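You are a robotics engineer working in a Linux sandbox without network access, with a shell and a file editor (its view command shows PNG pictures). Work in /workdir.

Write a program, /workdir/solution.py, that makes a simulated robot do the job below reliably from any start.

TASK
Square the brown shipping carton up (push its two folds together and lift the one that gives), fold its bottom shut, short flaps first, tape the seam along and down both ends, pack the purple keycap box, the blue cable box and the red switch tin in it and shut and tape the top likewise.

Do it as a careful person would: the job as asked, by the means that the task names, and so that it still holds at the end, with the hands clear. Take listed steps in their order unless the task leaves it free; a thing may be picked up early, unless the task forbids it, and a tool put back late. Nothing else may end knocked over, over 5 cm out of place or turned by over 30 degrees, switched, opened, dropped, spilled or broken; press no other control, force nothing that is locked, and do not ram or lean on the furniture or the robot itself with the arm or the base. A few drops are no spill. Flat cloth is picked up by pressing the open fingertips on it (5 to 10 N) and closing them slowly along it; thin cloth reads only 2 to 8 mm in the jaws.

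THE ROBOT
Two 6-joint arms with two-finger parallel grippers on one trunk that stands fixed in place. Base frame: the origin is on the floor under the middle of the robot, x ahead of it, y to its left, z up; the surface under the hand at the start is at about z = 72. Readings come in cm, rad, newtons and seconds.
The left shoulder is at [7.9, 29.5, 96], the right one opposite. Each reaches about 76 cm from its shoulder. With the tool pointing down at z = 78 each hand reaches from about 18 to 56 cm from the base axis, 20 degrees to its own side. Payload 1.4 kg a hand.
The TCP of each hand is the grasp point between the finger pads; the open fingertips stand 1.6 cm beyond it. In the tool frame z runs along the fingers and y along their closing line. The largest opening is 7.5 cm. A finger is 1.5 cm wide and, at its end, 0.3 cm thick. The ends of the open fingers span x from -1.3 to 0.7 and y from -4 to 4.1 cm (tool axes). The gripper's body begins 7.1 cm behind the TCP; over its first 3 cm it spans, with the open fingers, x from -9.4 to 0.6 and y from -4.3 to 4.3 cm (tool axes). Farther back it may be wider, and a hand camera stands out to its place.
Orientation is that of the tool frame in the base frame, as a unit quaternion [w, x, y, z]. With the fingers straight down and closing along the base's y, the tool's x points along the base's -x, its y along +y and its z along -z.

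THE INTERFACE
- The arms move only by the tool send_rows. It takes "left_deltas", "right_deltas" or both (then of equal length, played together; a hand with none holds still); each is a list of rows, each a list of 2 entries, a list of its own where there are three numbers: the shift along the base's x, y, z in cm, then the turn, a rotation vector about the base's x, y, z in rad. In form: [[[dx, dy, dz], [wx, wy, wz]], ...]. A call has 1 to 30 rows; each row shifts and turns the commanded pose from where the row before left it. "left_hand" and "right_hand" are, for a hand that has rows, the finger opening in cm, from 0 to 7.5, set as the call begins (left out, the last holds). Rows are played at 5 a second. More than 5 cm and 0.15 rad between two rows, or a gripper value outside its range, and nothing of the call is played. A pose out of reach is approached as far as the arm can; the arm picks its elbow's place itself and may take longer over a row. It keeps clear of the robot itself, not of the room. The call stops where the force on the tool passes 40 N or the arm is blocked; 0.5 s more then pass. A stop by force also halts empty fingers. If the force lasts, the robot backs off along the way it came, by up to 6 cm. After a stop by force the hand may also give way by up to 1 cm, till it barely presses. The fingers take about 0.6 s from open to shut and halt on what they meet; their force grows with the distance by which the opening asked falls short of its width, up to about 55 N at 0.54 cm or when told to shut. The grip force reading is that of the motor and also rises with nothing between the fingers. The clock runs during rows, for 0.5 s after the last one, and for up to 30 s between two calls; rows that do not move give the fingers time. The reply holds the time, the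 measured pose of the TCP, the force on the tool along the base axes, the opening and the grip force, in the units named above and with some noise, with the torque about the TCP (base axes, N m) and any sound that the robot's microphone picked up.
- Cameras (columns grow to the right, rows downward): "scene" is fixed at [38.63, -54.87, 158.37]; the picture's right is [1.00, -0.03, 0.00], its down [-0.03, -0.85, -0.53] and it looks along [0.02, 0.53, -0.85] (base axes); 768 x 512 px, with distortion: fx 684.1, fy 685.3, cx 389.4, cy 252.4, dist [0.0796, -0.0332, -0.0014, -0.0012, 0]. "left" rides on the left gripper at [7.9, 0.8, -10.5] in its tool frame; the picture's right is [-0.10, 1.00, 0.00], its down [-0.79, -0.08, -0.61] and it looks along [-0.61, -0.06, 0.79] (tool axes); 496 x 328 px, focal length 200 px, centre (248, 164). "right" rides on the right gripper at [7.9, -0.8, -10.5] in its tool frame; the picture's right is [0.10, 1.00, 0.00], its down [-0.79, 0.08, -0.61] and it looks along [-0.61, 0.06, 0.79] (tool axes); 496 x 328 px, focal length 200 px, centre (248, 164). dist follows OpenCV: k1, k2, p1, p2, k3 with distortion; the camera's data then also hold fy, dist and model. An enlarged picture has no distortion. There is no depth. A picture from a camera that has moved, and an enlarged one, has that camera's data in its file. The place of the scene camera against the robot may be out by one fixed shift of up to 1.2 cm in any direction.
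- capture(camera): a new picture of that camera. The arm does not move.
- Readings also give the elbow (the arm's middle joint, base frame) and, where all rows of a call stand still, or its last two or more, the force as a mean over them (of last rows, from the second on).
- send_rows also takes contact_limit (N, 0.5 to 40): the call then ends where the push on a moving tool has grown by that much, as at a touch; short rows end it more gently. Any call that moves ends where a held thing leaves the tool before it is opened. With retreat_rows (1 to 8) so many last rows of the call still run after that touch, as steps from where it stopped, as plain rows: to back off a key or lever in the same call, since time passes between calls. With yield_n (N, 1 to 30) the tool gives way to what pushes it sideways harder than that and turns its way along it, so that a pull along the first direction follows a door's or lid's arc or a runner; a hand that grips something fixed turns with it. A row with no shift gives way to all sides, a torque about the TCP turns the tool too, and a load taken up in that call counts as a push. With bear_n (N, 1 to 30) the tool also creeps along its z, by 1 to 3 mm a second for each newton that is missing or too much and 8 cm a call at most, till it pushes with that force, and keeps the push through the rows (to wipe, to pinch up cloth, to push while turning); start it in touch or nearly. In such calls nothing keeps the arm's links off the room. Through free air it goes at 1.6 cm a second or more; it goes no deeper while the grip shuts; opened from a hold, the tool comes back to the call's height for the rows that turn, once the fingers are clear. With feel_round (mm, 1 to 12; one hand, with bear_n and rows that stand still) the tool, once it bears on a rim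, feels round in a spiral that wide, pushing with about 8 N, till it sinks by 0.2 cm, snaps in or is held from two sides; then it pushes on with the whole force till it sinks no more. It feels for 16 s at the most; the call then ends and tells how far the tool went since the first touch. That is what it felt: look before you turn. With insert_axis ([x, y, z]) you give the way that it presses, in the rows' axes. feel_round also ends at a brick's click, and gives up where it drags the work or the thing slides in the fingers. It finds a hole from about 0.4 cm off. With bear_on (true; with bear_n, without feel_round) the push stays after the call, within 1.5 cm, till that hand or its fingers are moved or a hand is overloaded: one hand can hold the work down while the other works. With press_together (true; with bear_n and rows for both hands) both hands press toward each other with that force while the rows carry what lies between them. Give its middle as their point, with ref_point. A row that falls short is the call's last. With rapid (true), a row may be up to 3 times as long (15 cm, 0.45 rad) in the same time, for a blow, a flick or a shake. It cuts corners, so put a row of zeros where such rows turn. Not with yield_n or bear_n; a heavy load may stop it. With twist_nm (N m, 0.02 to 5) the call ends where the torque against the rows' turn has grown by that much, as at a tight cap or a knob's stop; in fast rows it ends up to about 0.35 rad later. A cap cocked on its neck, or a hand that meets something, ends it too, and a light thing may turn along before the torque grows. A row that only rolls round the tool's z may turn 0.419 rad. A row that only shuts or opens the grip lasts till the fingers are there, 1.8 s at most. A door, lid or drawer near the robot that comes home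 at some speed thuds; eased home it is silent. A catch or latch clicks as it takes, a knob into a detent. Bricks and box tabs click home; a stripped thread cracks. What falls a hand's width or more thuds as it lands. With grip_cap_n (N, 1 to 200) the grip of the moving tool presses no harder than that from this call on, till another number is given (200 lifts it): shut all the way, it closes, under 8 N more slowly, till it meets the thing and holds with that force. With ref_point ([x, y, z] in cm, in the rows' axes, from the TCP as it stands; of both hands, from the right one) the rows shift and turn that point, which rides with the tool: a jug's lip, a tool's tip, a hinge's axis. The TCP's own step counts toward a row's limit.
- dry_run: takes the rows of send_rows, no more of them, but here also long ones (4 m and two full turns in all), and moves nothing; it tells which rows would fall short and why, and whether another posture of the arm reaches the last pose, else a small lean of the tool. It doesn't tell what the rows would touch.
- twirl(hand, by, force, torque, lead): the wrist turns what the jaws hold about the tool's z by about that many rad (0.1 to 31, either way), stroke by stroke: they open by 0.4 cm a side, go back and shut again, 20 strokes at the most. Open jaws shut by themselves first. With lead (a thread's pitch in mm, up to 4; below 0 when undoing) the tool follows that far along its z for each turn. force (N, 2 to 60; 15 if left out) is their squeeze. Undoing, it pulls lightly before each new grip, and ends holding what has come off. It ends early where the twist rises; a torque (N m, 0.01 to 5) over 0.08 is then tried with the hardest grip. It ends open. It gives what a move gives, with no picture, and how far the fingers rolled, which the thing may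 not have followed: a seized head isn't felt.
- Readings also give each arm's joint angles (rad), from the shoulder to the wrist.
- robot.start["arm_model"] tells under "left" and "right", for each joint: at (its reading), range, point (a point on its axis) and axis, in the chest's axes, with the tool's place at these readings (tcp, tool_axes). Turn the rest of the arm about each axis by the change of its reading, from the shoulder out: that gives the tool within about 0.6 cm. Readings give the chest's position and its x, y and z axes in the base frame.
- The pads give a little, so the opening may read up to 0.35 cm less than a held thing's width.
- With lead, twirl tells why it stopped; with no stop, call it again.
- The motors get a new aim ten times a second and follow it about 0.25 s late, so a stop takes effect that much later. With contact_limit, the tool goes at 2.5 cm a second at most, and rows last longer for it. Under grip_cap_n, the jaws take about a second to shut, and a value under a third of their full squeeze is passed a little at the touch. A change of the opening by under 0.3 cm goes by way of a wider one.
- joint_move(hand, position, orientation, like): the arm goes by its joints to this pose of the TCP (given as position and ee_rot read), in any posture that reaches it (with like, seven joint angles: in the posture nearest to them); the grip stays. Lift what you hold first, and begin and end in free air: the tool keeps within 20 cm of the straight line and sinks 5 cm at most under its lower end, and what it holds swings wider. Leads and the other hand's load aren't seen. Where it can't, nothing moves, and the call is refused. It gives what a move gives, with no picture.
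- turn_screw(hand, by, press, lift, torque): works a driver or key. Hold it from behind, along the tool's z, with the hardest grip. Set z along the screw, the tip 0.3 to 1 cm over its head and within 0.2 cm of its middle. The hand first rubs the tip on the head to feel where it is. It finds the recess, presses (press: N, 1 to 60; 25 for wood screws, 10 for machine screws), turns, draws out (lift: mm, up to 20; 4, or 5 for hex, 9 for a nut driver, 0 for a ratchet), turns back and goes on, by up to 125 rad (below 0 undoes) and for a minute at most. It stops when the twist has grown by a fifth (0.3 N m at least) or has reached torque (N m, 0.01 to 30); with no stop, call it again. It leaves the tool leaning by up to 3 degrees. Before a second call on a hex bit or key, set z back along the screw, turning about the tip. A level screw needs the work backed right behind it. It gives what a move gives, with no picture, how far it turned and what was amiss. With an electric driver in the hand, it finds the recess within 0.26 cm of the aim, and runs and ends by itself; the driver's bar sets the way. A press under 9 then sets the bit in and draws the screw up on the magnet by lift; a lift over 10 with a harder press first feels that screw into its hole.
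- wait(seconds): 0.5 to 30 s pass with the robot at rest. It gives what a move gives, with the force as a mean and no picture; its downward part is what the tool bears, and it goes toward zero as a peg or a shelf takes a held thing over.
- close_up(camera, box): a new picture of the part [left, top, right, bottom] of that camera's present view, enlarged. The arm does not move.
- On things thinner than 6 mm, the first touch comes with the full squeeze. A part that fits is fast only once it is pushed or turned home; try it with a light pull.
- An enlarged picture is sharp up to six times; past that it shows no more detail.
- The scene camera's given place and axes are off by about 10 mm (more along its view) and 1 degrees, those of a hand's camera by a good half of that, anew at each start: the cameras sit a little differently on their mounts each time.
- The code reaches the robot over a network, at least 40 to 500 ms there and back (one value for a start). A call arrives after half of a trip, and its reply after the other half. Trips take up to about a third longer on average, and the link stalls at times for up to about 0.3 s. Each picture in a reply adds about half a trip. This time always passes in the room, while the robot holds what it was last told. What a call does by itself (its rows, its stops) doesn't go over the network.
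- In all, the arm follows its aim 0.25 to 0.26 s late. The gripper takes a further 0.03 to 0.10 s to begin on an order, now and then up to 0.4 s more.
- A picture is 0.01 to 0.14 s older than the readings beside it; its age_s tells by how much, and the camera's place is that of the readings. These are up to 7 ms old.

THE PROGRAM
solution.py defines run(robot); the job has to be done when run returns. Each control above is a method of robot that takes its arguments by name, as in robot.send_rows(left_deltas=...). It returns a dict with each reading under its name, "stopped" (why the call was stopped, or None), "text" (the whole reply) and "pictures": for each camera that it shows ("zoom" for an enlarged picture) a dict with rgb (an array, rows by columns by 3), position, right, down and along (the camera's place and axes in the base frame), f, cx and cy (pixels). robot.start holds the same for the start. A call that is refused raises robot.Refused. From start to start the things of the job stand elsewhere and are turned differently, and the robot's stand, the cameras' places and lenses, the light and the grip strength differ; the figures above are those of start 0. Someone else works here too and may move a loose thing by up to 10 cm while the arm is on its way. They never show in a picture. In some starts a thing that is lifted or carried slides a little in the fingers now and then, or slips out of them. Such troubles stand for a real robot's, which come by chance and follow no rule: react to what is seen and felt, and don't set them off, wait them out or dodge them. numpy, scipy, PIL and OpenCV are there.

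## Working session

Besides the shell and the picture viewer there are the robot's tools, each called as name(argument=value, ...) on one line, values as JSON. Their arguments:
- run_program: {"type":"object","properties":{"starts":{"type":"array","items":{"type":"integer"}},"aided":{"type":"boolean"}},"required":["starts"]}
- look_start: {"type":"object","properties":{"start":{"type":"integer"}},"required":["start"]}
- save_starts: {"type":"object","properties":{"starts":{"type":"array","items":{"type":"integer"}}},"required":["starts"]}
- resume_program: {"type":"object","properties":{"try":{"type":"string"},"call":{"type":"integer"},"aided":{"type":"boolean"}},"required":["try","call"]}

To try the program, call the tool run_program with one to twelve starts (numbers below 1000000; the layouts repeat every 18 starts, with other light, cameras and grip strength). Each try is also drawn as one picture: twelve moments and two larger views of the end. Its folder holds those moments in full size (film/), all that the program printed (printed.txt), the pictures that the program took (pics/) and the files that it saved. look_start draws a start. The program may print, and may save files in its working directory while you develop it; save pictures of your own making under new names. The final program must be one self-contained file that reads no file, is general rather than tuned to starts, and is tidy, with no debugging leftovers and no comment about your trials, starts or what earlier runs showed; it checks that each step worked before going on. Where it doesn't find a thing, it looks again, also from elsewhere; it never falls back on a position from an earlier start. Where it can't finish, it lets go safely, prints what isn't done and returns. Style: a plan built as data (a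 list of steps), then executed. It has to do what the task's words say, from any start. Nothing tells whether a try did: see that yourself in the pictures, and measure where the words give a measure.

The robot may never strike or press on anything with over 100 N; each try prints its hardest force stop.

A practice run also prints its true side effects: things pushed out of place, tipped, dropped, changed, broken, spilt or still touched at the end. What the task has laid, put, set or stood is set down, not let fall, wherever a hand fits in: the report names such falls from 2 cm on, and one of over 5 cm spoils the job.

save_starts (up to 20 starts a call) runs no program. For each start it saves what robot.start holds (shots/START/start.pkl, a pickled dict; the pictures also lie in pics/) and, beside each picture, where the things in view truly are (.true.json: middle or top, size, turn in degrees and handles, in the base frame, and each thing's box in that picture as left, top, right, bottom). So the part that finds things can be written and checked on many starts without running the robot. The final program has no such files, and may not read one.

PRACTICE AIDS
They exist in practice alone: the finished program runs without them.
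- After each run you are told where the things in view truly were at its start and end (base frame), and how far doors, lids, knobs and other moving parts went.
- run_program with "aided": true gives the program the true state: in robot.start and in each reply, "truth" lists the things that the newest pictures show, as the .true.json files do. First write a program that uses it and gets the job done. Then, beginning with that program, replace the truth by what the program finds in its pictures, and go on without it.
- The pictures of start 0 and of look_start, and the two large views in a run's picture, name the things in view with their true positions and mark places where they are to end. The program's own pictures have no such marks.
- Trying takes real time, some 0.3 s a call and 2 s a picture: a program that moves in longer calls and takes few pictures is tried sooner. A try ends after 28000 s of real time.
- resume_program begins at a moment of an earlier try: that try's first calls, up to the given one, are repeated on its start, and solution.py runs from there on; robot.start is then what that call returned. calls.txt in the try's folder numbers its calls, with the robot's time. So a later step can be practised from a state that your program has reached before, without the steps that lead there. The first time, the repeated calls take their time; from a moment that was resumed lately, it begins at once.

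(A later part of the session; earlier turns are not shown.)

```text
truly, at the end (base frame, cm): brown shipping carton middle [49.2, -16.8, 73.1], turned -93.0 degrees; purple keycap box middle [52.0, 24.9, 73.5], turned -180.0 degrees; brown shipping carton inside top [45.0, -16.6, 80.7], turned -93.0 degrees; blue cable box middle [25.8, 24.9, 73.8], turned -91.0 degrees; red switch tin middle [52.2, 33.1, 74.1], turned 12.0 degrees; brown shipping carton right wall middle [48.2, -34.8, 73.3], turned to 2.0 degrees (shut 90.0, open 0.0); brown shipping carton left wall middle [49.4, -13.8, 73.7], turned to 2.0 degrees (shut 90.0, open 0.0); brown shipping carton left bottom flap middle [41.2, -13.3, 73.7], turned to -0.1 degrees (shut 90.0, open 0.0); brown shipping carton right bottom flap middle [39.9, -34.3, 73.4], turned to 0.3 degrees (shut 90.0, open 0.0); brown shipping carton back wall middle [48.3, -31.8, 74.0], turned to 178.0 degrees (shut 90.0, open 0.0); brown shipping carton left top flap middle [57.6, -14.3, 73.7], turned to 0.0 degrees (shut 90.0, open 0.0); red tape gun middle [45.2, -58.5, 75.8], turned 46.0 degrees; brown shipping carton back bottom flap middle [39.7, -31.3, 74.0], turned to 0.0 degrees (shut 90.0, open 0.0); brown shipping carton front bottom flap middle [40.6, -16.3, 73.1], turned to 0.5 degrees (shut 90.0, open 0.0); brown shipping carton back top flap middle [57.0, -32.3, 74.0], turned to 0.0 degrees (shut 90.0, open 0.0); brown shipping carton front top flap middle [57.9, -17.3, 73.1], turned to 0.4 degrees (shut 90.0, open 0.0)
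truly, parts that move: brown shipping carton front bottom flap turns from 90 (shut) to 0 (open) degrees: 0 at the start, 0 to 0.7 on the way, 0.5 at the end; brown shipping carton left bottom flap turns from 90 (shut) to 0 (open) degrees: 0 at the start, -0.1 to 0 on the way, -0.1 at the end; brown shipping carton back bottom flap turns from 90 (shut) to 0 (open) degrees: 0 at the start, 0 to 0 on the way, 0 at the end; brown shipping carton right bottom flap turns from 90 (shut) to 0 (open) degrees: -0 at the start, -0 to 0.4 on the way, 0.3 at the end; brown shipping carton left wall turns from 90 (shut) to 0 (open) degrees: 2 at the start, 2 to 10.8 on the way, 2 at the end; brown shipping carton back wall turns from 90 (shut) to 0 (open) degrees: 178 at the start, 169.2 to 178 on the way, 178 at the end; brown shipping carton right wall turns from 90 (shut) to 0 (open) degrees: 2 at the start, 2 to 10.8 on the way, 2 at the end; brown shipping carton left top flap turns from 90 (shut) to 0 (open) degrees: 0 at the start, 0 to 0 on the way, 0 at the end
2:87 3:99 clock None T [ 48.8 -24.3  73.5] -3 t0 w178 b 0 0 0 0 t 0 0 0 0?
#115 the folds did not give [('square', 1350)]
#146 the folds did not give [('square', 1350)]
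#164 stopped in row 3 (right hand): the force on the tool passed its limit at 40 N (the reading [('square', 1339), ('move', 344), ('play', 314)]
FAIL #167 RuntimeError('too many troubles') [('run', 1930), ('steps', 1925), ('attempt', 1819), ('DEBUG_TROUBLE', 1915)] T [ 48.8 -24.3  73.5] -3 t0 w178 b 0 0 0 0 t 0 0 0 0?

start 4: the program ran to its end; ended at 225 s after 111 calls; force stops 0; side effects: none; picture: runs/056_start4/film.png
truly, at the start (base frame, cm): purple keycap box middle [48.4, 21.3, 74.2], turned 127.0 degrees; brown shipping carton inside top [34.2, -11.1, 80.7], turned -90.0 degrees; blue cable box middle [42.9, 7.6, 74.7], turned -68.0 degrees; red switch tin middle [54.6, 3.0, 75.0], turned 14.0 degrees; folded purple t-shirt middle [34.5, 54.9, 75.1], turned -89.0 degrees; folded purple t-shirt middle [34.2, 55.2, 73.0], turned -91.0 degrees; brown shipping carton back bottom flap middle [29.7, -26.1, 74.0], turned to 0.0 degrees (shut 90.0, open 0.0); brown shipping carton back wall middle [38.3, -26.1, 74.0], turned to 178.0 degrees (shut 90.0, open 0.0); brown shipping carton right bottom flap middle [30.1, -29.1, 73.3], turned to -0.0 degrees (shut 90.0, open 0.0); brown shipping carton right wall middle [38.3, -29.2, 73.3], turned to 2.0 degrees (shut 90.0, open 0.0); packing board middle [41.3, -18.6, 72.4], turned -90.0 degrees; brown shipping carton front bottom flap middle [29.7, -11.1, 73.1], turned to 0.0 degrees (shut 90.0, open 0.0); brown shipping carton left bottom flap middle [30.2, -8.1, 73.7], turned to 0.0 degrees (shut 90.0, open 0.0); brown shipping carton left wall middle [38.4, -8.1, 73.7], turned to 2.0 degrees (shut 90.0, open 0.0); brown shipping carton back top flap middle [46.9, -26.2, 74.0],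 turned to 0.0 degrees (shut 90.0, open 0.0); brown shipping carton right top flap middle [46.5, -29.2, 73.3], turned to -0.0 degrees (shut 90.0, open 0.0)
truly, at the end (base frame, cm): purple keycap box middle [48.4, 21.3, 74.2], turned 127.0 degrees; brown shipping carton inside top [34.2, -11.1, 80.7], turned -90.0 degrees; blue cable box middle [42.9, 7.6, 74.7], turned -68.0 degrees; red switch tin middle [54.6, 3.0, 75.0], turned 14.0 degrees; brown shipping carton back bottom flap middle [29.7, -26.1, 74.0], turned to 0.0 degrees (shut 90.0, open 0.0); brown shipping carton right bottom flap middle [30.1, -29.1, 73.3], turned to -0.0 degrees (shut 90.0, open 0.0); brown shipping carton back wall middle [38.3, -26.1, 74.0], turned to 178.0 degrees (shut 90.0, open 0.0); brown shipping carton right wall middle [38.3, -29.2, 73.3], turned to 2.0 degrees (shut 90.0, open 0.0); brown shipping carton front bottom flap middle [29.7, -11.1, 73.1], turned to 0.0 degrees (shut 90.0, open 0.0); brown shipping carton left bottom flap middle [30.2, -8.1, 73.7], turned to 0.0 degrees (shut 90.0, open 0.0); packing board middle [41.3, -18.6, 72.4], turned -90.0 degrees; brown shipping carton back top flap middle [46.9, -26.2, 74.0], turned to 0.0 degrees (shut 90.0, open 0.0); brown shipping carton left wall middle [38.4, -8.1, 73.7], turned to 2.0 degrees (shut 90.0, open 0.0); brown shipping carton right top flap middle [46.5, -29.2, 73.3], turned to -0.0 degrees (shut 90.0, open 0.0); red tape gun middle [39.6, -47.4, 75.8], turned 5.0 degrees; brown shipping carton front top flap middle [47.0, -11.2, 73.1], turned to 0.0 degrees (shut 90.0, open 0.0)
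truly, parts that move: brown shipping carton back bottom flap turns from 90 (shut) to 0 (open) degrees: 0 at the start, 0 to 0 on the way, 0 at the end; brown shipping carton back wall turns from 90 (shut) to 0 (open) degrees: 178 at the start, 178 to 178 on the way, 178 at the end; brown shipping carton right bottom flap turns from 90 (shut) to 0 (open) degrees: -0 at the start, -0 to -0 on the way, -0 at the end; brown shipping carton right wall turns from 90 (shut) to 0 (open) degrees: 2 at the start, 2 to 2 on the way, 2 at the end; brown shipping carton front bottom flap turns from 90 (shut) to 0 (open) degrees: 0 at the start, 0 to 0 on the way, 0 at the end; brown shipping carton left bottom flap turns from 90 (shut) to 0 (open) degrees: 0 at the start, 0 to 0 on the way, 0 at the end; brown shipping carton left wall turns from 90 (shut) to 0 (open) degrees: 2 at the start, 2 to 2 on the way, 2 at the end; brown shipping carton back top flap turns from 90 (shut) to 0 (open) degrees: 0 at the start, 0 to 0 on the way, 0 at the end
clock None T? [ 38.3 -18.6  73.5] 0 t0 w178 b 0 0 0 0 t 0 0 0? 0
#31 a move fell short [('calibrate', 977), ('travel', 403), ('play', 314)]
#68 a move fell short [('calibrate', 977), ('travel', 403), ('play', 314)]
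#105 a move fell short [('calibrate', 977), ('travel', 403), ('play', 314)]
FAIL #108 RuntimeError('too many troubles') [('run', 1930), ('steps', 1925), ('attempt', 1819), ('DEBUG_TROUBLE', 1915)] T? [ 38.3 -18.6  73.5] 0 t0 w178 b 0 0 0 0 t 0 0 0? 0

start 5: the program ran to its end; ended at 261 s after 155 calls; force stops 0; side effects: oc work board is still touched; order carton is still touched; picture: runs/056_start5/film.png
truly, at the start (base frame, cm): purple keycap box middle [38.4, 8.3, 74.4], turned 178.0 degrees; brown shipping carton inside top [44.7, -17.2, 80.7], turned -89.0 degrees; blue cable box middle [51.5, 3.7, 74.7], turned 100.0 degrees; red switch tin middle [59.0, 12.2, 75.0], turned -10.0 degrees; brown shipping carton back bottom flap middle [40.6, -32.3, 74.0], turned to 0.0 degrees (shut 90.0, open 0.0); brown shipping carton front bottom flap middle [40.3, -17.3, 73.1], turned to 0.0 degrees (shut 90.0, open 0.0); brown shipping carton left bottom flap middle [40.6, -14.3, 73.7], turned to 0.0 degrees (shut 90.0, open 0.0); brown shipping carton right bottom flap middle [41.0, -35.3, 73.3], turned to -0.0 degrees (shut 90.0, open 0.0); brown shipping carton back wall middle [49.2, -32.1, 74.0], turned to 178.0 degrees (shut 90.0, open 0.0); brown shipping carton left wall middle [48.9, -14.1, 73.7], turned to 2.0 degrees (shut 90.0, open 0.0); brown shipping carton right wall middle [49.3, -35.2, 73.3], turned to 2.0 degrees (shut 90.0, open 0.0); packing board middle [52.1, -24.6, 72.4], turned -89.0 degrees; brown shipping carton back top flap middle [57.8, -32.0, 74.0], turned to 0.0 degrees (shut 90.0, open 0.0); brown shipping carton left top flap middle [57.1, -14.0, 73.7], turned to 0.0 degrees (shut 90.0, open 0.0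); brown shipping carton front top flap middle [57.5, -17.0, 73.1], turned to 0.0 degrees (shut 90.0, open 0.0); brown shipping carton right top flap middle [57.5, -35.0, 73.3], turned to -0.0 degrees (shut 90.0, open 0.0)
truly, at the end (base frame, cm): brown shipping carton middle [50.1, -15.4, 73.1], turned -90.0 degrees; purple keycap box middle [51.8, 23.8, 73.5], turned 180.0 degrees; brown shipping carton inside top [45.9, -15.4, 80.7], turned -90.0 degrees; blue cable box middle [52.1, 34.4, 73.8], turned 180.0 degrees; red switch tin middle [33.5, 23.0, 74.1], turned -11.0 degrees; brown shipping carton left wall middle [50.2, -12.4, 73.7], turned to 2.0 degrees (shut 90.0, open 0.0); brown shipping carton right wall middle [50.0, -33.4, 73.3], turned to 2.0 degrees (shut 90.0, open 0.0); brown shipping carton left bottom flap middle [41.9, -12.3, 73.7], turned to 0.0 degrees (shut 90.0, open 0.0); brown shipping carton right bottom flap middle [41.8, -33.3, 73.3], turned to -0.0 degrees (shut 90.0, open 0.0); brown shipping carton left top flap middle [58.4, -12.4, 73.7], turned to 0.0 degrees (shut 90.0, open 0.0); brown shipping carton back wall middle [50.0, -30.4, 74.0], turned to 178.0 degrees (shut 90.0, open 0.0); brown shipping carton front bottom flap middle [41.5, -15.3, 73.1], turned to 0.2 degrees (shut 90.0, open 0.0); brown shipping carton front top flap middle [58.8, -15.5, 73.1], turned to 0.0 degrees (shut 90.0, open 0.0); brown shipping carton back bottom flap middle [41.4, -30.3, 74.0], turned to 0.0 degrees (shut 90.0, open 0.0); brown shipping carton back top flap middle [58.7, -30.4, 74.0], turned to 0.0 degrees (shut 90.0, open 0.0); red tape gun middle [46.3, -61.3, 75.8], turned 39.0 degrees
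truly, parts that move: brown shipping carton back bottom flap turns from 90 (shut) to 0 (open) degrees: 0 at the start, 0 to 0 on the way, 0 at the end; brown shipping carton front bottom flap turns from 90 (shut) to 0 (open) degrees: 0 at the start, 0 to 0.2 on the way, 0.2 at the end; brown shipping carton left bottom flap turns from 90 (shut) to 0 (open) degrees: 0 at the start, 0 to 0 on the way, 0 at the end; brown shipping carton right bottom flap turns from 90 (shut) to 0 (open) degrees: -0 at the start, -0 to -0 on the way, -0 at the end; brown shipping carton back wall turns from 90 (shut) to 0 (open) degrees: 178 at the start, 165.8 to 178 on the way, 178 at the end; brown shipping carton left wall turns from 90 (shut) to 0 (open) degrees: 2 at the start, 2 to 14.2 on the way, 2 at the end; brown shipping carton right wall turns from 90 (shut) to 0 (open) degrees: 2 at the start, 2 to 14.2 on the way, 2 at the end; brown shipping carton back top flap turns from 90 (shut) to 0 (open) degrees: 0 at the start, 0 to 0 on the way, 0 at the end
2:88 3:133 clock None T [ 50.  -22.9  73.5] 0 t0 w178 b 0 0 0 0 t 0 0 0 0
#100 the tape gun did not go where it should [('turn_gun', 1276), ('slide_gun', 1270)]
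#107 stopped in row 25 (right hand): the arm was blocked; the commanded pose is now the measure [('turn_gun', 1276), ('slide_gun', 1263), ('grasp_gun', 1247)]
#149 the folds did not give [('square', 1350)]
FAIL #152 RuntimeError('too many troubles') [('run', 1930), ('steps', 1925), ('attempt', 1819), ('DEBUG_TROUBLE', 1915)] T [ 50.  -22.9  73.5] 0 t0 w178 b 0 0 0 0 t 0 0 0 0

start 6: the program ran to its end; ended at 26 s after 27 calls; force stops 0; side effects: none; picture: runs/056_start6/film.png
truly, at the start (base frame, cm): brown shipping carton middle [34.1, -14.3, 73.1], turned -80.0 degrees; purple keycap box middle [24.6, 6.9, 74.4], turned 166.0 degrees; brown shipping carton inside top [29.9, -15.0, 80.7], turned -80.0 degrees; blue cable box middle [32.8, 17.0, 74.5], turned -94.0 degrees; red switch tin middle [48.1, 10.8, 75.0], turned 36.0 degrees; brown shipping carton back wall middle [36.7, -29.0, 74.0], turned to 178.0 degrees (shut 90.0, open 0.0); packing board middle [37.4, -22.9, 72.4], turned -92.0 degrees; brown shipping carton back bottom flap middle [28.1, -30.5, 74.0], turned to 0.0 degrees (shut 90.0, open 0.0); brown shipping carton back top flap middle [45.2, -27.5, 74.0], turned to 0.0 degrees (shut 90.0, open 0.0); brown shipping carton left wall middle [33.6, -11.3, 73.7], turned to 2.0 degrees (shut 90.0, open 0.0); brown shipping carton front bottom flap middle [25.6, -15.7, 73.1], turned to 0.0 degrees (shut 90.0, open 0.0); brown shipping carton front top flap middle [42.6, -12.8, 73.1], turned to 0.0 degrees (shut 90.0, open 0.0); brown shipping carton left bottom flap middle [25.4, -12.7, 73.7], turned to 0.0 degrees (shut 90.0, open 0.0); brown shipping carton left top flap middle [41.7, -9.9, 73.7], turned to 0.0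 degrees (shut 90.0, open 0.0); red tape gun middle [34.9, -51.6, 75.8], turned 3.0 degrees; carton leaflet middle [76.5, -12.0, 85.3], turned -101.0 degrees
truly, at the end (base frame, cm): brown shipping carton middle [34.1, -14.3, 73.1], turned -80.0 degrees; purple keycap box middle [24.6, 6.9, 74.4], turned 166.0 degrees; brown shipping carton inside top [29.9, -15.0, 80.7], turned -80.0 degrees; blue cable box middle [32.8, 17.0, 74.5], turned -94.0 degrees; folded purple t-shirt middle [29.5, 49.9, 75.1], turned -89.0 degrees; red tape gun middle [34.9, -51.6, 75.8], turned 3.0 degrees; brown shipping carton back bottom flap middle [28.1, -30.5, 74.0], turned to 0.0 degrees (shut 90.0, open 0.0); brown shipping carton back wall middle [36.7, -29.0, 74.0], turned to 178.0 degrees (shut 90.0, open 0.0); brown shipping carton back top flap middle [45.2, -27.5, 74.0], turned to 0.0 degrees (shut 90.0, open 0.0)
truly, parts that move: brown shipping carton back wall turns from 90 (shut) to 0 (open) degrees: 178 at the start, 178 to 178 on the way, 178 at the end; brown shipping carton back bottom flap turns from 90 (shut) to 0 (open) degrees: 0 at the start, 0 to 0 on the way, 0 at the end; brown shipping carton back top flap turns from 90 (shut) to 0 (open) degrees: 0 at the start, 0 to 0 on the way, 0 at the end; brown shipping carton left wall turns from 90 (shut) to 0 (open) degrees: 2 at the start, 2 to 2 on the way, 2 at the end; brown shipping carton front bottom flap turns from 90 (shut) to 0 (open) degrees: 0 at the start, 0 to 0 on the way, 0 at the end; brown shipping carton front top flap turns from 90 (shut) to 0 (open) degrees: 0 at the start, 0 to 0 on the way, 0 at the end; brown shipping carton left bottom flap turns from 90 (shut) to 0 (open) degrees: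 0 at the start, 0 to 0 on the way, 0 at the end; brown shipping carton left top flap turns from 90 (shut) to 0 (open) degrees: 0 at the start, 0 to 0 on the way, 0 at the end
clock None T [ 35.4 -21.6  73.5] 10 t0 w178 b - 0 0? 0? t - 0 0? 0?
#3 no flat carton in sight [('calibrate', 956)]
#12 no flat carton in sight [('calibrate', 956)]
#21 no flat carton in sight [('calibrate', 956)]
FAIL #24 RuntimeError('too many troubles') [('run', 1930), ('steps', 1925), ('attempt', 1819), ('DEBUG_TROUBLE', 1915)] T [ 35.4 -21.6  73.5] 10 t0 w178 b - 0 0? 0? t - 0 0? 0?

start 7: the program ran to its end; ended at 353 s after 185 calls; force stops 1, the hardest at 40 N; side effects: oc keycaps broken; order carton back bottom is still touched; picture: runs/056_start7/film.png
truly, at the start (base frame, cm): brown shipping carton middle [37.9, -19.7, 73.1], turned -90.0 degrees; purple keycap box middle [39.7, 6.3, 74.4], turned 39.0 degrees; brown shipping carton inside top [33.7, -19.7, 80.7], turned -90.0 degrees; blue cable box middle [58.0, 3.8, 74.7], turned 92.0 degrees; red switch tin middle [27.9, -3.7, 75.0], turned 162.0 degrees; brown shipping carton back bottom flap middle [29.1, -34.7, 74.0], turned to 0.0 degrees (shut 90.0, open 0.0); brown shipping carton front bottom flap middle [29.3, -19.7, 73.1], turned to 0.0 degrees (shut 90.0, open 0.0); brown shipping carton right bottom flap middle [29.5, -37.7, 73.3], turned to -0.0 degrees (shut 90.0, open 0.0); brown shipping carton left bottom flap middle [29.7, -16.7, 73.7], turned to 0.0 degrees (shut 90.0, open 0.0); brown shipping carton back wall middle [37.8, -34.7, 74.0], turned to 178.0 degrees (shut 90.0, open 0.0); brown shipping carton right wall middle [37.8, -37.8, 73.3], turned to 2.0 degrees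 (shut 90.0, open 0.0); brown shipping carton left wall middle [37.9, -16.7, 73.7], turned to 2.0 degrees (shut 90.0, open 0.0); packing board middle [40.8, -27.3, 72.4], turned -90.0 degrees; brown shipping carton back top flap middle [46.4, -34.8, 74.0], turned to 0.0 degrees (shut 90.0, open 0.0); brown shipping carton front top flap middle [46.5, -19.8, 73.1], turned to 0.0 degrees (shut 90.0, open 0.0); brown shipping carton right top flap middle [46.0, -37.8, 73.3], turned to -0.0 degrees (shut 90.0, open 0.0)
truly, at the end (base frame, cm): brown shipping carton middle [33.5, -17.0, 84.7], turned -93.0 degrees; purple keycap box middle [51.5, 23.0, 73.5], turned 0.0 degrees; brown shipping carton inside top [39.6, -17.3, 91.0], turned -93.0 degrees; blue cable box middle [50.0, 35.0, 73.8], turned 90.0 degrees; red switch tin middle [25.5, 23.3, 74.1], turned 71.0 degrees; brown shipping carton back bottom flap middle [45.7, -17.6, 97.4], turned to 1.0 degrees (shut 90.0, open 0.0); brown shipping carton back wall middle [48.2, -17.8, 89.1], turned to 90.1 degrees (shut 90.0, open 0.0); brown shipping carton left bottom flap middle [39.1, -6.6, 94.8], turned to 0.0 degrees (shut 90.0, open 0.0); brown shipping carton right bottom flap middle [37.9, -27.9, 94.8], turned to -0.0 degrees (shut 90.0, open 0.0); brown shipping carton left wall middle [41.4, -6.7, 86.9], turned to 89.9 degrees (shut 90.0, open 0.0); brown shipping carton front bottom flap middle [31.0, -16.8, 93.0], turned to 0.4 degrees (shut 90.0, open 0.0); brown shipping carton right wall middle [40.3, -28.0, 86.9], turned to 89.9 degrees (shut 90.0, open 0.0); brown shipping carton left top flap middle [43.8, -6.8, 79.1], turned to -0.0 degrees (shut 90.0, open 0.0); brown shipping carton back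 top flap middle [50.7, -17.9, 80.9], turned to 0.0 degrees (shut 90.0, open 0.0); brown shipping carton right top flap middle [42.6, -28.2, 79.0], turned to 0.2 degrees (shut 90.0, open 0.0); brown shipping carton front top flap middle [36.1, -17.1, 76.5], turned to 2.2 degrees (shut 90.0, open 0.0)
truly, parts that move: brown shipping carton back bottom flap turns from 90 (shut) to 0 (open) degrees: 0 at the start, -1.6 to 5.8 on the way, 1 at the end; brown shipping carton front bottom flap turns from 90 (shut) to 0 (open) degrees: 0 at the start, 0 to 0.4 on the way, 0.4 at the end; brown shipping carton right bottom flap turns from 90 (shut) to 0 (open) degrees: -0 at the start, -0 to -0 on the way, -0 at the end; brown shipping carton left bottom flap turns from 90 (shut) to 0 (open) degrees: 0 at the start, 0 to 0 on the way, 0 at the end; brown shipping carton back wall turns from 90 (shut) to 0 (open) degrees: 178 at the start, 47 to 178 on the way, 90.1 at the end; brown shipping carton right wall turns from 90 (shut) to 0 (open) degrees: 2 at the start, 2 to 133 on the way, 89.9 at the end; brown shipping carton left wall turns from 90 (shut) to 0 (open) degrees: 2 at the start, 2 to 133 on the way, 89.9 at the end; brown shipping carton back top flap turns from 90 (shut) to 0 (open) degrees: 0 at the start, 0 to 0 on the way, 0 at the end
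3:122 4:168 clock None T [ 40.9 -17.4  86.9] -3 t73 w90 b 0 1 0 0 t 0 0 0 2
#83 the blue cable box is not in the hand [('make_room', 1229), ('set_aside', 1210), ('pick', 1165)]
#130 stopped in row 3 (right hand): the force on the tool passed its limit at 40 N (the reading [('square', 1339), ('move', 344), ('play', 314)]
#179 a move fell short [('stand', 1386), ('grip', 351), ('move', 344)]
FAIL #182 RuntimeError('too many troubles') [('run', 1930), ('steps', 1925), ('attempt', 1819), ('DEBUG_TROUBLE', 1915)] T [ 40.9 -17.4  86.9] -3 t73 w90 b 0 1 0 0 t 0 0 0 2

start 8: the program ran to its end; ended at 312 s after 171 calls; force stops 0; side effects: oc keycaps broken; picture: runs/056_start8/film.png
truly, at the start (base frame, cm): brown shipping carton middle [34.3, -20.6, 73.1], turned -92.0 degrees; purple keycap box middle [26.3, -2.0, 74.4], turned -55.0 degrees; brown shipping carton inside top [30.1, -20.4, 80.7], turned -92.0 degrees; blue cable box middle [34.3, 11.5, 74.4], turned -18.0 degrees; red switch tin middle [48.0, -3.7, 75.0], turned 14.0 degrees; brown shipping carton left bottom flap middle [26.1, -17.3, 73.7], turned to 0.0 degrees (shut 90.0, open 0.0); brown shipping carton left wall middle [34.3, -17.6, 73.7], turned to 2.0 degrees (shut 90.0, open 0.0); brown shipping carton front bottom flap middle [25.6, -20.3, 73.1], turned to 0.0 degrees (shut 90.0, open 0.0); brown shipping carton back wall middle [33.8, -35.6, 74.0], turned to 178.0 degrees (shut 90.0, open 0.0); brown shipping carton back bottom flap middle [25.2, -35.3, 74.0], turned to 0.0 degrees (shut 90.0, open 0.0); packing board middle [37.0, -28.2, 72.4], turned -92.0 degrees; brown shipping carton left top flap middle [42.6, -17.8, 73.7], turned to 0.0 degrees (shut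 90.0, open 0.0); brown shipping carton front top flap middle [42.9, -20.8, 73.1], turned to 0.0 degrees (shut 90.0, open 0.0); brown shipping carton right wall middle [33.7, -38.6, 73.3], turned to 2.0 degrees (shut 90.0, open 0.0); brown shipping carton right bottom flap middle [25.5, -38.3, 73.3], turned to -0.0 degrees (shut 90.0, open 0.0); brown shipping carton back top flap middle [42.4, -35.8, 74.0], turned to 0.0 degrees (shut 90.0, open 0.0)
truly, at the end (base frame, cm): brown shipping carton middle [34.3, -20.6, 73.1], turned -92.0 degrees; purple keycap box middle [52.0, 23.5, 73.5], turned 1.0 degrees; blue cable box middle [43.6, 33.8, 73.8], turned -91.0 degrees; red switch tin middle [47.7, -3.3, 75.0], turned 15.0 degrees; brown shipping carton left top flap middle [42.6, -17.8, 73.7], turned to 0.0 degrees (shut 90.0, open 0.0); brown shipping carton front top flap middle [42.9, -20.8, 73.1], turned to 0.0 degrees (shut 90.0, open 0.0); brown shipping carton left wall middle [34.3, -17.6, 73.7], turned to 2.0 degrees (shut 90.0, open 0.0); brown shipping carton left bottom flap middle [26.1, -17.3, 73.7], turned to 0.0 degrees (shut 90.0, open 0.0); packing board middle [37.0, -28.2, 72.4], turned -92.0 degrees; brown shipping carton front bottom flap middle [25.6, -20.3, 73.1], turned to 0.0 degrees (shut 90.0, open 0.0); carton leaflet middle [78.9, -15.8, 85.3], turned -90.0 degrees; brown shipping carton back top flap middle [42.4, -35.8, 74.0], turned to 0.0 degrees (shut 90.0, open 0.0); red tape gun middle [34.5, -56.9, 75.8], turned 3.0 degrees; brown shipping carton back wall middle [33.8, -35.6, 74.0], turned to 178.0 degrees (shut 90.0, open 0.0); brown shipping carton right bottom flap middle [25.5, -38.3, 73.3], turned to -0.0 degrees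 (shut 90.0, open 0.0); brown shipping carton back bottom flap middle [25.2, -35.3, 74.0], turned to 0.0 degrees (shut 90.0, open 0.0)
truly, parts that move: brown shipping carton left bottom flap turns from 90 (shut) to 0 (open) degrees: 0 at the start, 0 to 0 on the way, 0 at the end; brown shipping carton left wall turns from 90 (shut) to 0 (open) degrees: 2 at the start, 2 to 2 on the way, 2 at the end; brown shipping carton front bottom flap turns from 90 (shut) to 0 (open) degrees: 0 at the start, 0 to 0 on the way, 0 at the end; brown shipping carton back wall turns from 90 (shut) to 0 (open) degrees: 178 at the start, 178 to 178 on the way, 178 at the end; brown shipping carton back bottom flap turns from 90 (shut) to 0 (open) degrees: 0 at the start, 0 to 0 on the way, 0 at the end; brown shipping carton left top flap turns from 90 (shut) to 0 (open) degrees: 0 at the start, 0 to 0 on the way, 0 at the end; brown shipping carton front top flap turns from 90 (shut) to 0 (open) degrees: 0 at the start, 0 to 0 on the way, 0 at the end; brown shipping carton right wall turns from 90 (shut) to 0 (open) degrees: 2 at the start, 2 to 2 on the way, 2 at the end
0:116 1:123 clock None T [ 34.  -28.1  73.5] -2 t0 w178 b 0 0? 0 0 t 0? 0 0 0
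#32 a move fell short [('calibrate', 977), ('travel', 403), ('play', 314)]
#70 a move fell short [('calibrate', 977), ('travel', 403), ('play', 314)]
#165 the red switch tin could not be set aside [('make_room', 1232)]
FAIL #168 RuntimeError('too many troubles') [('run', 1930), ('steps', 1925), ('attempt', 1819), ('DEBUG_TROUBLE', 1915)] T [ 34.  -28.1  73.5] -2 t0 w178 b 0 0? 0 0 t 0? 0 0 0

start 9: the program ran to its end; ended at 21 s after 27 calls; force stops 0; side effects: none; picture: runs/056_start9/film.png
truly, at the start (base frame, cm): brown shipping carton middle [35.5, -10.0, 73.1], turned -24.0 degrees; purple keycap box middle [27.7, 22.7, 74.2], turned 172.0 degrees; brown shipping carton inside top [33.8, -13.8, 80.7], turned -24.0 degrees; blue cable box middle [57.6, 15.2, 74.7], turned -169.0 degrees; red switch tin middle [47.6, 9.6, 75.0], turned 110.0 degrees; brown shipping carton left bottom flap middle [29.4, -16.3, 73.7], turned to 0.0 degrees (shut 90.0, open 0.0); brown shipping carton front bottom flap middle [32.0, -17.9, 73.1], turned to 0.0 degrees (shut 90.0, open 0.0); packing board middle [38.2, -16.3, 72.4], turned -91.0 degrees; brown shipping carton left wall middle [32.7, -8.7, 73.7], turned to 2.0 degrees (shut 90.0, open 0.0); brown shipping carton back bottom flap middle [45.8, -23.9, 74.0], turned to 0.0 degrees (shut 90.0, open 0.0); brown shipping carton back wall middle [49.2, -16.0, 74.0], turned to 178.0 degrees (shut 90.0, open 0.0); brown shipping carton right bottom flap middle [48.7, -24.7, 73.3], turned to -0.0 degrees (shut 90.0, open 0.0); brown shipping carton left top flap middle [36.0, -1.2, 73.7], turned to 0.0 degrees (shut 90.0, open 0.0); brown shipping carton front top flap middle [39.0, -2.0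, 73.1], turned to 0.0 degrees (shut 90.0, open 0.0); folded purple t-shirt middle [29.5, 59.9, 75.1], turned -89.0 degrees; brown shipping carton back top flap middle [52.7, -8.0, 74.0], turned to 0.0 degrees (shut 90.0, open 0.0)
truly, at the end (base frame, cm): blue cable box middle [57.6, 15.2, 74.7], turned -169.0 degrees; red tape gun middle [36.2, -45.1, 75.8], turned 4.0 degrees; folded purple t-shirt middle [29.5, 59.9, 75.1], turned -89.0 degrees
truly, parts that move: brown shipping carton left bottom flap turns from 90 (shut) to 0 (open) degrees: 0 at the start, 0 to 0 on the way, 0 at the end; brown shipping carton front bottom flap turns from 90 (shut) to 0 (open) degrees: 0 at the start, 0 to 0 on the way, 0 at the end; brown shipping carton left wall turns from 90 (shut) to 0 (open) degrees: 2 at the start, 2 to 2 on the way, 2 at the end; brown shipping carton back bottom flap turns from 90 (shut) to 0 (open) degrees: 0 at the start, 0 to 0 on the way, 0 at the end; brown shipping carton back wall turns from 90 (shut) to 0 (open) degrees: 178 at the start, 178 to 178 on the way, 178 at the end; brown shipping carton right bottom flap turns from 90 (shut) to 0 (open) degrees: -0 at the start, -0 to -0 on the way, -0 at the end; brown shipping carton left top flap turns from 90 (shut) to 0 (open) degrees: 0 at the start, 0 to 0 on the way, 0 at the end; brown shipping carton front top flap turns from 90 (shut) to 0 (open) degrees: 0 at the start, 0 to 0 on the way, 0 at the end
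clock None T? [ 42.4 -13.   73.5] 66 t0 w178? b 0? 0? 0? 0? t 0? 0? 0? 0?
#3 no flat carton in sight [('calibrate', 956)]
#12 no flat carton in sight [('calibrate', 956)]
#21 no flat carton in sight [('calibrate', 956)]
FAIL #24 RuntimeError('too many troubles') [('run', 1930), ('steps', 1925), ('attempt', 1819), ('DEBUG_TROUBLE', 1915)] T? [ 42.4 -13.   73.5] 66 t0 w178? b 0? 0? 0? 0? t 0? 0? 0? 0?

start 10: the program ran to its end; ended at 27 s after 27 calls; force stops 0; side effects: none; picture: runs/056_start10/film.png
truly, at the start (base frame, cm): brown shipping carton middle [44.5, -6.3, 73.1], turned -91.0 degrees; purple keycap box middle [36.7, 18.2, 74.4], turned 145.0 degrees; brown shipping carton inside top [40.3, -6.3, 80.7], turned -91.0 degrees; blue cable box middle [50.1, 26.3, 74.4], turned 38.0 degrees; red switch tin middle [54.0, 14.3, 75.0], turned -171.0 degrees; brown shipping carton left bottom flap middle [36.3, -3.2, 73.7], turned to 0.0 degrees (shut 90.0, open 0.0); brown shipping carton front bottom flap middle [35.8, -6.2, 73.1], turned to 0.0 degrees (shut 90.0, open 0.0); brown shipping carton back bottom flap middle [35.5, -21.1, 74.0], turned to 0.0 degrees (shut 90.0, open 0.0); brown shipping carton left wall middle [44.5, -3.3, 73.7], turned to 2.0 degrees (shut 90.0, open 0.0); brown shipping carton right bottom flap middle [35.8, -24.2, 73.3], turned to -0.0 degrees (shut 90.0, open 0.0); brown shipping carton back wall middle [44.1, -21.3, 74.0], turned to 178.0 degrees (shut 90.0, open 0.0); packing board middle [47.3, -13.9, 72.4], turned -91.0 degrees; brown shipping carton right wall middle [44.1, -24.4, 73.3], turned to 2.0 degrees (shut 90.0, open 0.0); brown shipping carton left top flap middle [52.8,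 -3.5, 73.7], turned to 0.0 degrees (shut 90.0, open 0.0); brown shipping carton front top flap middle [53.1, -6.5, 73.1], turned to 0.0 degrees (shut 90.0, open 0.0); brown shipping carton back top flap middle [52.8, -21.5, 74.0], turned to 0.0 degrees (shut 90.0, open 0.0)
truly, at the end (base frame, cm): purple keycap box middle [36.7, 18.2, 74.4], turned 145.0 degrees; brown shipping carton inside top [40.3, -6.3, 80.7], turned -91.0 degrees; blue cable box middle [50.1, 26.3, 74.4], turned 38.0 degrees; red switch tin middle [54.0, 14.3, 75.0], turned -171.0 degrees; folded purple t-shirt middle [39.5, 59.9, 75.1], turned -89.0 degrees; red tape gun middle [45.0, -42.7, 75.8], turned 4.0 degrees; folded purple t-shirt middle [39.2, 60.2, 73.0], turned -91.0 degrees; brown shipping carton back bottom flap middle [35.5, -21.1, 74.0], turned to 0.0 degrees (shut 90.0, open 0.0)
truly, parts that move: brown shipping carton left bottom flap turns from 90 (shut) to 0 (open) degrees: 0 at the start, 0 to 0 on the way, 0 at the end; brown shipping carton front bottom flap turns from 90 (shut) to 0 (open) degrees: 0 at the start, 0 to 0 on the way, 0 at the end; brown shipping carton back bottom flap turns from 90 (shut) to 0 (open) degrees: 0 at the start, 0 to 0 on the way, 0 at the end; brown shipping carton left wall turns from 90 (shut) to 0 (open) degrees: 2 at the start, 2 to 2 on the way, 2 at the end; brown shipping carton right bottom flap turns from 90 (shut) to 0 (open) degrees: -0 at the start, -0 to -0 on the way, -0 at the end; brown shipping carton back wall turns from 90 (shut) to 0 (open) degrees: 178 at the start, 178 to 178 on the way, 178 at the end; brown shipping carton right wall turns from 90 (shut) to 0 (open) degrees: 2 at the start, 2 to 2 on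 the way, 2 at the end; brown shipping carton left top flap turns from 90 (shut) to 0 (open) degrees: 0 at the start, 0 to 0 on the way, 0 at the end
clock None 
#3 no flat carton in sight [('calibrate', 956)]
#12 no flat carton in sight [('calibrate', 956)]
#21 no flat carton in sight [('calibrate', 956)]
FAIL #24 RuntimeError('too many troubles') [('run', 1930), ('steps', 1925), ('attempt', 1819), ('DEBUG_TROUBLE', 1915)]

start 11: the program ran to its end; ended at 329 s after 184 calls; force stops 1, the hardest at 40 N; side effects: oc work board is still touched; order carton is still touched; order carton back is still touched; picture: runs/056_start11/film.png
truly, at the start (base frame, cm): brown shipping carton middle [46.7, -13.6, 73.1], turned -46.0 degrees; purple keycap box middle [43.1, 14.8, 74.4], turned -11.0 degrees; brown shipping carton inside top [43.7, -16.5, 80.7], turned -46.0 degrees; blue cable box middle [54.8, 18.5, 74.6], turned -67.0 degrees; red switch tin middle [33.4, 6.0, 75.0], turned 11.0 degrees; brown shipping carton left bottom flap middle [38.7, -17.1, 73.7], turned to 0.0 degrees (shut 90.0, open 0.0); brown shipping carton front bottom flap middle [40.5, -19.5, 73.1], turned to 0.0 degrees (shut 90.0, open 0.0); brown shipping carton left wall middle [44.7, -11.4, 73.7], turned to 2.0 degrees (shut 90.0, open 0.0); brown shipping carton left top flap middle [50.6, -5.7, 73.7], turned to 0.0 degrees (shut 90.0, open 0.0); packing board middle [48.0, -19.9, 72.4], turned -92.0 degrees; brown shipping carton front top flap middle [53.0, -7.6, 73.1], turned to 0.0 degrees (shut 90.0, open 0.0); brown shipping carton back bottom flap middle [50.9, -30.4, 74.0], turned to 0.0 degrees (shut 90.0, open 0.0); brown shipping carton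 back wall middle [57.1, -24.4, 74.0], turned to 178.0 degrees (shut 90.0, open 0.0); brown shipping carton back top flap middle [63.3, -18.4, 74.0], turned to 0.0 degrees (shut 90.0, open 0.0); red tape gun middle [45.6, -48.7, 75.8], turned 3.0 degrees; folded purple t-shirt middle [39.5, 54.9, 75.1], turned -89.0 degrees
truly, at the end (base frame, cm): brown shipping carton middle [45.3, -6.5, 73.1], turned -85.0 degrees; purple keycap box middle [52.4, 29.6, 73.5], turned 1.0 degrees; brown shipping carton inside top [41.1, -6.9, 80.8], turned -85.0 degrees; blue cable box middle [52.5, 38.4, 73.8], turned 2.0 degrees; red switch tin middle [27.8, 22.6, 74.1], turned 11.0 degrees; brown shipping carton right wall middle [47.0, -24.4, 73.8], turned to 5.2 degrees (shut 90.0, open 0.0); brown shipping carton left wall middle [45.0, -3.5, 74.1], turned to 5.2 degrees (shut 90.0, open 0.0); brown shipping carton back wall middle [46.7, -21.4, 74.8], turned to 174.8 degrees (shut 90.0, open 0.0); brown shipping carton right bottom flap middle [38.8, -25.2, 73.8], turned to -0.1 degrees (shut 90.0, open 0.0); brown shipping carton left bottom flap middle [36.8, -4.2, 74.1], turned to 0.2 degrees (shut 90.0, open 0.0); brown shipping carton left top flap middle [53.3, -2.7, 74.1], turned to 0.2 degrees (shut 90.0, open 0.0); packing board middle [48.0, -19.9, 72.4], turned -92.0 degrees; brown shipping carton back bottom flap middle [38.1, -22.2, 74.8], turned to 0.5 degrees (shut 90.0, open 0.0); brown shipping carton back top flap middle [55.3, -20.6, 74.8], turned to 0.5 degrees (shut 90.0, open 0.0); brown shipping carton front bottom flap middle [36.7, -7.3, 73.1], turned to 0.2 degrees (shut 90.0, open 0.0); brown shipping carton front top flap middle [53.9, -5.7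, 73.1], turned to 0.1 degrees (shut 90.0, open 0.0)
truly, parts that move: brown shipping carton left bottom flap turns from 90 (shut) to 0 (open) degrees: 0 at the start, 0 to 0.2 on the way, 0.2 at the end; brown shipping carton front bottom flap turns from 90 (shut) to 0 (open) degrees: 0 at the start, 0 to 0.4 on the way, 0.2 at the end; brown shipping carton left wall turns from 90 (shut) to 0 (open) degrees: 2 at the start, 2 to 7.6 on the way, 5.2 at the end; brown shipping carton left top flap turns from 90 (shut) to 0 (open) degrees: 0 at the start, 0 to 0.2 on the way, 0.2 at the end; brown shipping carton front top flap turns from 90 (shut) to 0 (open) degrees: 0 at the start, 0 to 0.1 on the way, 0.1 at the end; brown shipping carton back bottom flap turns from 90 (shut) to 0 (open) degrees: 0 at the start, 0 to 0.7 on the way, 0.5 at the end; brown shipping carton back wall turns from 90 (shut) to 0 (open) degrees: 178 at the start, 172.4 to 178 on the way, 174.8 at the end; brown shipping carton back top flap turns from 90 (shut) to 0 (open) degrees: 0 at the start, 0 to 0.6 on the way, 0.5 at the end
2:88 3:100 clock None T [ 46.  -13.9  73.9] 5 t0 w174 b 0 0 0 0 t 0? 0 0 0
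#120 stopped in row 3 (right hand): the force on the tool passed its limit at 40 N (the reading [('square', 1339), ('move', 344), ('play', 314)]
#149 stopped in row 4 (right hand): the arm was blocked; the commanded pose is now the measured [('square', 1344), ('move', 344), ('play', 314)]
#178 stopped in row 4 (right hand): the arm was blocked; the commanded pose is now the measured [('square', 1344), ('move', 344), ('play', 314)]
FAIL #181 RuntimeError('too many troubles') [('run', 1930), ('steps', 1925), ('attempt', 1819), ('DEBUG_TROUBLE', 1915)] T [ 46.  -13.9  73.9] 5 t0 w174 b 0 0 0 0 t 0? 0 0 0

start 12: the program ran to its end; ended at 23 s after 27 calls; force stops 0; side effects: none; picture: runs/056_start12/film.png
truly, at the start (base frame, cm): brown shipping carton middle [40.3, -2.2, 73.1], turned -93.0 degrees; purple keycap box middle [42.1, 16.5, 74.4], turned 171.0 degrees; brown shipping carton inside top [36.1, -1.9, 80.7], turned -93.0 degrees; blue cable box middle [46.9, 29.9, 74.5], turned -113.0 degrees; red switch tin middle [60.3, 24.0, 75.0], turned -89.0 degrees; brown shipping carton left bottom flap middle [32.3, 1.3, 73.7], turned to 0.0 degrees (shut 90.0, open 0.0); brown shipping carton front bottom flap middle [31.7, -1.7, 73.1], turned to 0.0 degrees (shut 90.0, open 0.0); brown shipping carton back bottom flap middle [30.8, -16.6, 74.0], turned to 0.0 degrees (shut 90.0, open 0.0); brown shipping carton left wall middle [40.5, 0.8, 73.7], turned to 2.0 degrees (shut 90.0, open 0.0); brown shipping carton right bottom flap middle [31.0, -19.7, 73.3], turned to -0.0 degrees (shut 90.0, open 0.0); brown shipping carton back wall middle [39.4, -17.2, 74.0], turned to 178.0 degrees (shut 90.0, open 0.0); packing board middle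 [42.9, -9.9, 72.4], turned -93.0 degrees; brown shipping carton right wall middle [39.3, -20.2, 73.3], turned to 2.0 degrees (shut 90.0, open 0.0); brown shipping carton left top flap middle [48.8, 0.3, 73.7], turned to 0.0 degrees (shut 90.0, open 0.0); brown shipping carton front top flap middle [49.0, -2.7, 73.1], turned to 0.0 degrees (shut 90.0, open 0.0); brown shipping carton back top flap middle [48.1, -17.7, 74.0], turned to 0.0 degrees (shut 90.0, open 0.0)
truly, at the end (base frame, cm): red switch tin middle [60.3, 24.0, 75.0], turned -89.0 degrees; folded purple t-shirt middle [34.5, 59.9, 75.1], turned -89.0 degrees; red tape gun middle [39.5, -38.5, 75.8], turned 2.0 degrees
truly, parts that move: brown shipping carton left bottom flap turns from 90 (shut) to 0 (open) degrees: 0 at the start, 0 to 0 on the way, 0 at the end; brown shipping carton front bottom flap turns from 90 (shut) to 0 (open) degrees: 0 at the start, 0 to 0 on the way, 0 at the end; brown shipping carton back bottom flap turns from 90 (shut) to 0 (open) degrees: 0 at the start, 0 to 0 on the way, 0 at the end; brown shipping carton left wall turns from 90 (shut) to 0 (open) degrees: 2 at the start, 2 to 2 on the way, 2 at the end; brown shipping carton right bottom flap turns from 90 (shut) to 0 (open) degrees: -0 at the start, -0 to -0 on the way, -0 at the end; brown shipping carton back wall turns from 90 (shut) to 0 (open) degrees: 178 at the start, 178 to 178 on the way, 178 at the end; brown shipping carton right wall turns from 90 (shut) to 0 (open) degrees: 2 at the start, 2 to 2 on the way, 2 at the end; brown shipping carton left top flap turns from 90 (shut) to 0 (open) degrees: 0 at the start, 0 to 0 on the way, 0 at the end
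clock None T?? [39.8 -9.7 73.5] -3 t0 w178? b - 0? 0? 0? t - - 0? 0?
#3 no flat carton in sight [('calibrate', 956)]
#12 no flat carton in sight [('calibrate', 956)]
#21 no flat carton in sight [('calibrate', 956)]
FAIL #24 RuntimeError('too many troubles') [('run', 1930), ('steps', 1925), ('attempt', 1819), ('DEBUG_TROUBLE', 1915)] T?? [39.8 -9.7 73.5] -3 t0 w178? b - 0? 0? 0? t - - 0? 0?
```

```bash
cd /workdir
for s in 1 2 3 7; do echo == $s; grep -A9 -m1 "touch" runs/056_start$s/log.txt | cut -c1-330; done; echo; grep -A18 "touch" runs/056_start7/log.txt | tail -19 | cut -c1-250; ls runs/056_start6 runs/056_start6/pics
```

```text
== 1
#94 touch -0.464872760642848 -0.32925428711827465
#96 10 [-0.1 11.7 -0.4] [  0.1 -24.4  -0.2] [ 0.8 11.6  2.6] [2.4, -14.6, -1.3] T [ 32.3 -15.5  73.6] -2 t0 w178 b 0 0 0
#97 18 [-0.1 11.6 -0.4] [ -0.1 -24.2   0.8] [ 1.  19.   3.3] [-0.5, -20.9, -1.4] T [ 32.2 -15.4  74.1] -2 t2 w178 b 0 0 0
#98 23 [-0.1 11.5 -0.3] [ -0.1 -24.    0.9] [ 1.3 23.6  2.2] [-1.0, -24.3, -1.1] T [ 32.2 -15.4  74.2] -2 t0 w173 b 0 0 0
  [99] stops so far: 1 | stopped in row 5 (right hand): the arm was blocked; the commanded pose is now the measured one
Could not square the carton up: stopped in row 5 (right hand): the arm was blocked; the commanded pose is now the measured one
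#99 TROUBLE #99 stopped in row 5 (right hand): the arm was blocked; the commanded pose is now the measured [('square', 1344), ('move', 344), ('play', 314)] T [ 32.2 -15.4  74.2] -2 t0 w173 b 0 0 0 0 t 0 0 0 0
  [103] stops so far: 1
  [104] stops so far: 1
  [105] stops so far: 1
== 2
#112 touch -0.3793618986270957 -0.016628112387010674
#114 10 [-0.7 11.4 -0.3] [  0.2 -24.2   0.1] [ 0.5 11.   1.1] [2.9, -12.8, -0.6] T [ 44.6 -14.6  73.5] -3 t0 w178 b 0 0 0
#115 18 [-0.5 11.5 -0.3] [ -0.1 -23.6   0.8] [ 0.6 17.6  3.4] [-0.3, -18.3, -1.3] T [ 44.7 -14.2  73.8] -3 t1 w178 b 0 0 0
#116 23 [-0.5 11.4 -0.2] [ -0.1 -23.4   0.9] [ 0.8 22.1  2.8] [0.9, -21.9, -0.8] T [ 44.8 -14.2  73.9] -3 t0 w175 b 0 0 0
#117 28 [-0.5 11.3 -0.2] [ -0.  -23.1   1.2] [ 0.9 26.6  1.6] [2.0, -26.6, 0.2] T [ 44.8 -14.2  74. ] -3 t0 w174 b 0 0 0
  [118] stops so far: 1 | stopped in row 4 (right hand): the arm was blocked; the commanded pose is now the measured one
Could not square the carton up: stopped in row 4 (right hand): the arm was blocked; the commanded pose is now the measured one
#118 TROUBLE #118 stopped in row 4 (right hand): the arm was blocked; the commanded pose is now the measured [('square', 1344), ('move', 344), ('play', 314)] T [ 44.8 -14.2  74. ] -3 t0 w174 b 0 0 0 0 t 0? 0 0 0
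  [122] stops so far: 1
  [123] stops so far: 1
== 3
#107 touch -0.36498073195758707 0.011672972332547715
#109 10 [-0.5 11.2 -0.3] [ -0.2 -24.2   0.2] [0.2 9.4 1.6] [4.7, -11.9, 0.2] T [ 47.5 -25.3  73.5] 3 t0 w178 b 0 0 0 
#110 18 [-0.4 11.1 -0.2] [ -0.6 -23.7   0.9] [-0.1 16.7  3.4] [-0.3, -17.3, -1.6] T [ 47.3 -25.2  73.9] 2 t1 w178 b 0 0 0 
#111 23 [-0.4 11.  -0.1] [ -0.6 -23.4   1. ] [-0.4 21.2  2.6] [2.8, -20.6, -1.2] T [ 47.2 -25.2  74. ] 2 t1 w178 b 0 0 0 
#112 28 [-0.3 10.9 -0.1] [ -0.9 -23.    1.3] [-0.5 25.6  1.3] [0.6, -24.1, -0.1] T [ 47.2 -25.1  74.2] 1 t0 w173 b 0 0 0 
#113 31 [-0.1 11.  -0. ] [ -1.1 -22.8   1.5] [-0.5 28.3  0.6] [0.5, -27.0, -0.2] T [ 47.2 -24.9  74.2] 1 t0 w172 b 0 0 0 
#114 (45, 7) 35.329899265311774 [ 1.1 11.8 -0.1] T [ 48.  -24.1  77.8] -1 t10 w169 b 0 0 
#115 (5, 0) 38.00823376178703 [ 0.8 11.8 -0.4] T [ 48.2 -24.9  73.5] 0 t0 w178 b 0 0 0 
Could not square the carton up: the folds did not give
#115 TROUBLE #115 the folds did not give [('square', 1350)] T [ 48.2 -24.9  73.5] 0 t0 w178 b 0 0 0 0 t 0 0? 0 0
== 7
#153 touch -0.3748942214734683 -0.1106232401833438
  [154] stops so far: 1, the hardest at 40 N
  [155] stops so far: 1, the hardest at 40 N
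#155 10 [-0.2 11.4 -0.3] [  0.  -24.3  -0. ] [ 0.5 10.5  3.1] [2.8, -12.7, -0.1] T [ 38.  -24.6  73.5] 0 t0 w178 b 0 0 0 
  [156] stops so far: 1, the hardest at 40 N
#156 18 [-0.  11.4 -0.2] [ -0.4 -23.8   1. ] [ 1.2 17.6  3.4] [-0.5, -16.5, -1.2] T [ 37.9 -24.3  74.1] -1 t1 w178 b 0 0 0
  [157] stops so far: 1, the hardest at 40 N
#157 23 [ 0.1 11.5 -0.2] [ -0.4 -23.4   1.2] [ 0.8 21.9  1.5] [-0.3, -21.4, -0.1] T [ 38.  -24.1  74.1] -2 t2 w178 b 0 0 0
  [158] stops so far: 1, the hardest at 40 N
#158 28 [ 0.2 11.4 -0.1] [ -0.5 -23.2   1.2] [ 0.9 26.5  1.4] [-0.9, -26.2, 1.3] T [ 38.  -24.1  74.2] -2 t0 w173 b 0 0 0

#153 touch -0.3748942214734683 -0.1106232401833438
  [154] stops so far: 1, the hardest at 40 N
  [155] stops so far: 1, the hardest at 40 N
#155 10 [-0.2 11.4 -0.3] [  0.  -24.3  -0. ] [ 0.5 10.5  3.1] [2.8, -12.7, -0.1] T [ 38.  -24.6  73.5] 0 t0 w178 b 0 0 0 
  [156] stops so far: 1, the hardest at 40 N
#156 18 [-0.  11.4 -0.2] [ -0.4 -23.8   1. ] [ 1.2 17.6  3.4] [-0.5, -16.5, -1.2] T [ 37.9 -24.3  74.1] -1 t1 w178 b 0 0 0
  [157] stops so far: 1, the hardest at 40 N
#157 23 [ 0.1 11.5 -0.2] [ -0.4 -23.4   1.2] [ 0.8 21.9  1.5] [-0.3, -21.4, -0.1] T [ 38.  -24.1  74.1] -2 t2 w178 b 0 0 0
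  [158] stops so far: 1, the hardest at 40 N
#158 28 [ 0.2 11.4 -0.1] [ -0.5 -23.2   1.2] [ 0.9 26.5  1.4] [-0.9, -26.2, 1.3] T [ 38.  -24.1  74.2] -2 t0 w173 b 0 0 0
  [159] stops so far: 1, the hardest at 40 N
#159 31 [ 0.2 11.3 -0.1] [ -0.6 -23.1   1.3] [ 0.9 29.3  0.5] [-0.7, -27.6, 0.5] T [ 38.  -24.1  74.2] -2 t0 w172 b 0 0 0
  [160] stops so far: 1, the hardest at 40 N
#160 (45, 7) 34.40372111941592 [ 0.4 11.6 -0.3] T [ 38.  -22.9  77.7] -3 t0 w144 b 0 0 0
  [161] stops so far: 1, the hardest at 40 N
#161 (105, 3) 25.471994216483612 [ 0.  11.7 -0.4] T [ 38.3 -16.4  80.8] -2 t1 w84 b 0 0 0 
  [162] stops so far: 1, the hardest at 40 N
  [163] stops so far: 1, the hardest at 40 N
#164 T [ 38.4 -11.8  78.8] -2 t0 w47 b 0 0 0 0 t 0 0 0? 0
runs/056_start6:
calls.txt
film
film.png
log.txt
pics
printed.txt
solution.py
v001_fail3.jpg
v002_fail3.jpg
v003_fail3.jpg
v004_fail12.jpg
v005_fail12.jpg
v006_fail12.jpg
v007_fail21.jpg
v008_fail21.jpg
v009_fail21.jpg
v010_fail.jpg
v011_fail.jpg
v012_fail.jpg

runs/056_start6/pics:
000_left.json
000_left.png
000_right.json
000_right.png
000_scene.json
000_scene.png
004_zoom.json
004_zoom.png
005_zoom.json
005_zoom.png
006_left.json
006_left.png
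008_right.json
008_right.png
015_zoom.json
015_zoom.png
016_zoom.json
016_zoom.png
017_left.json
017_left.png
018_right.json
018_right.png
025_zoom.json
025_zoom.png
026_zoom.json
026_zoom.png
027_left.json
027_left.png
028_right.json
028_right.png
029_scene.json
029_scene.png
030_left.json
030_left.png
031_right.json
031_right.png
```

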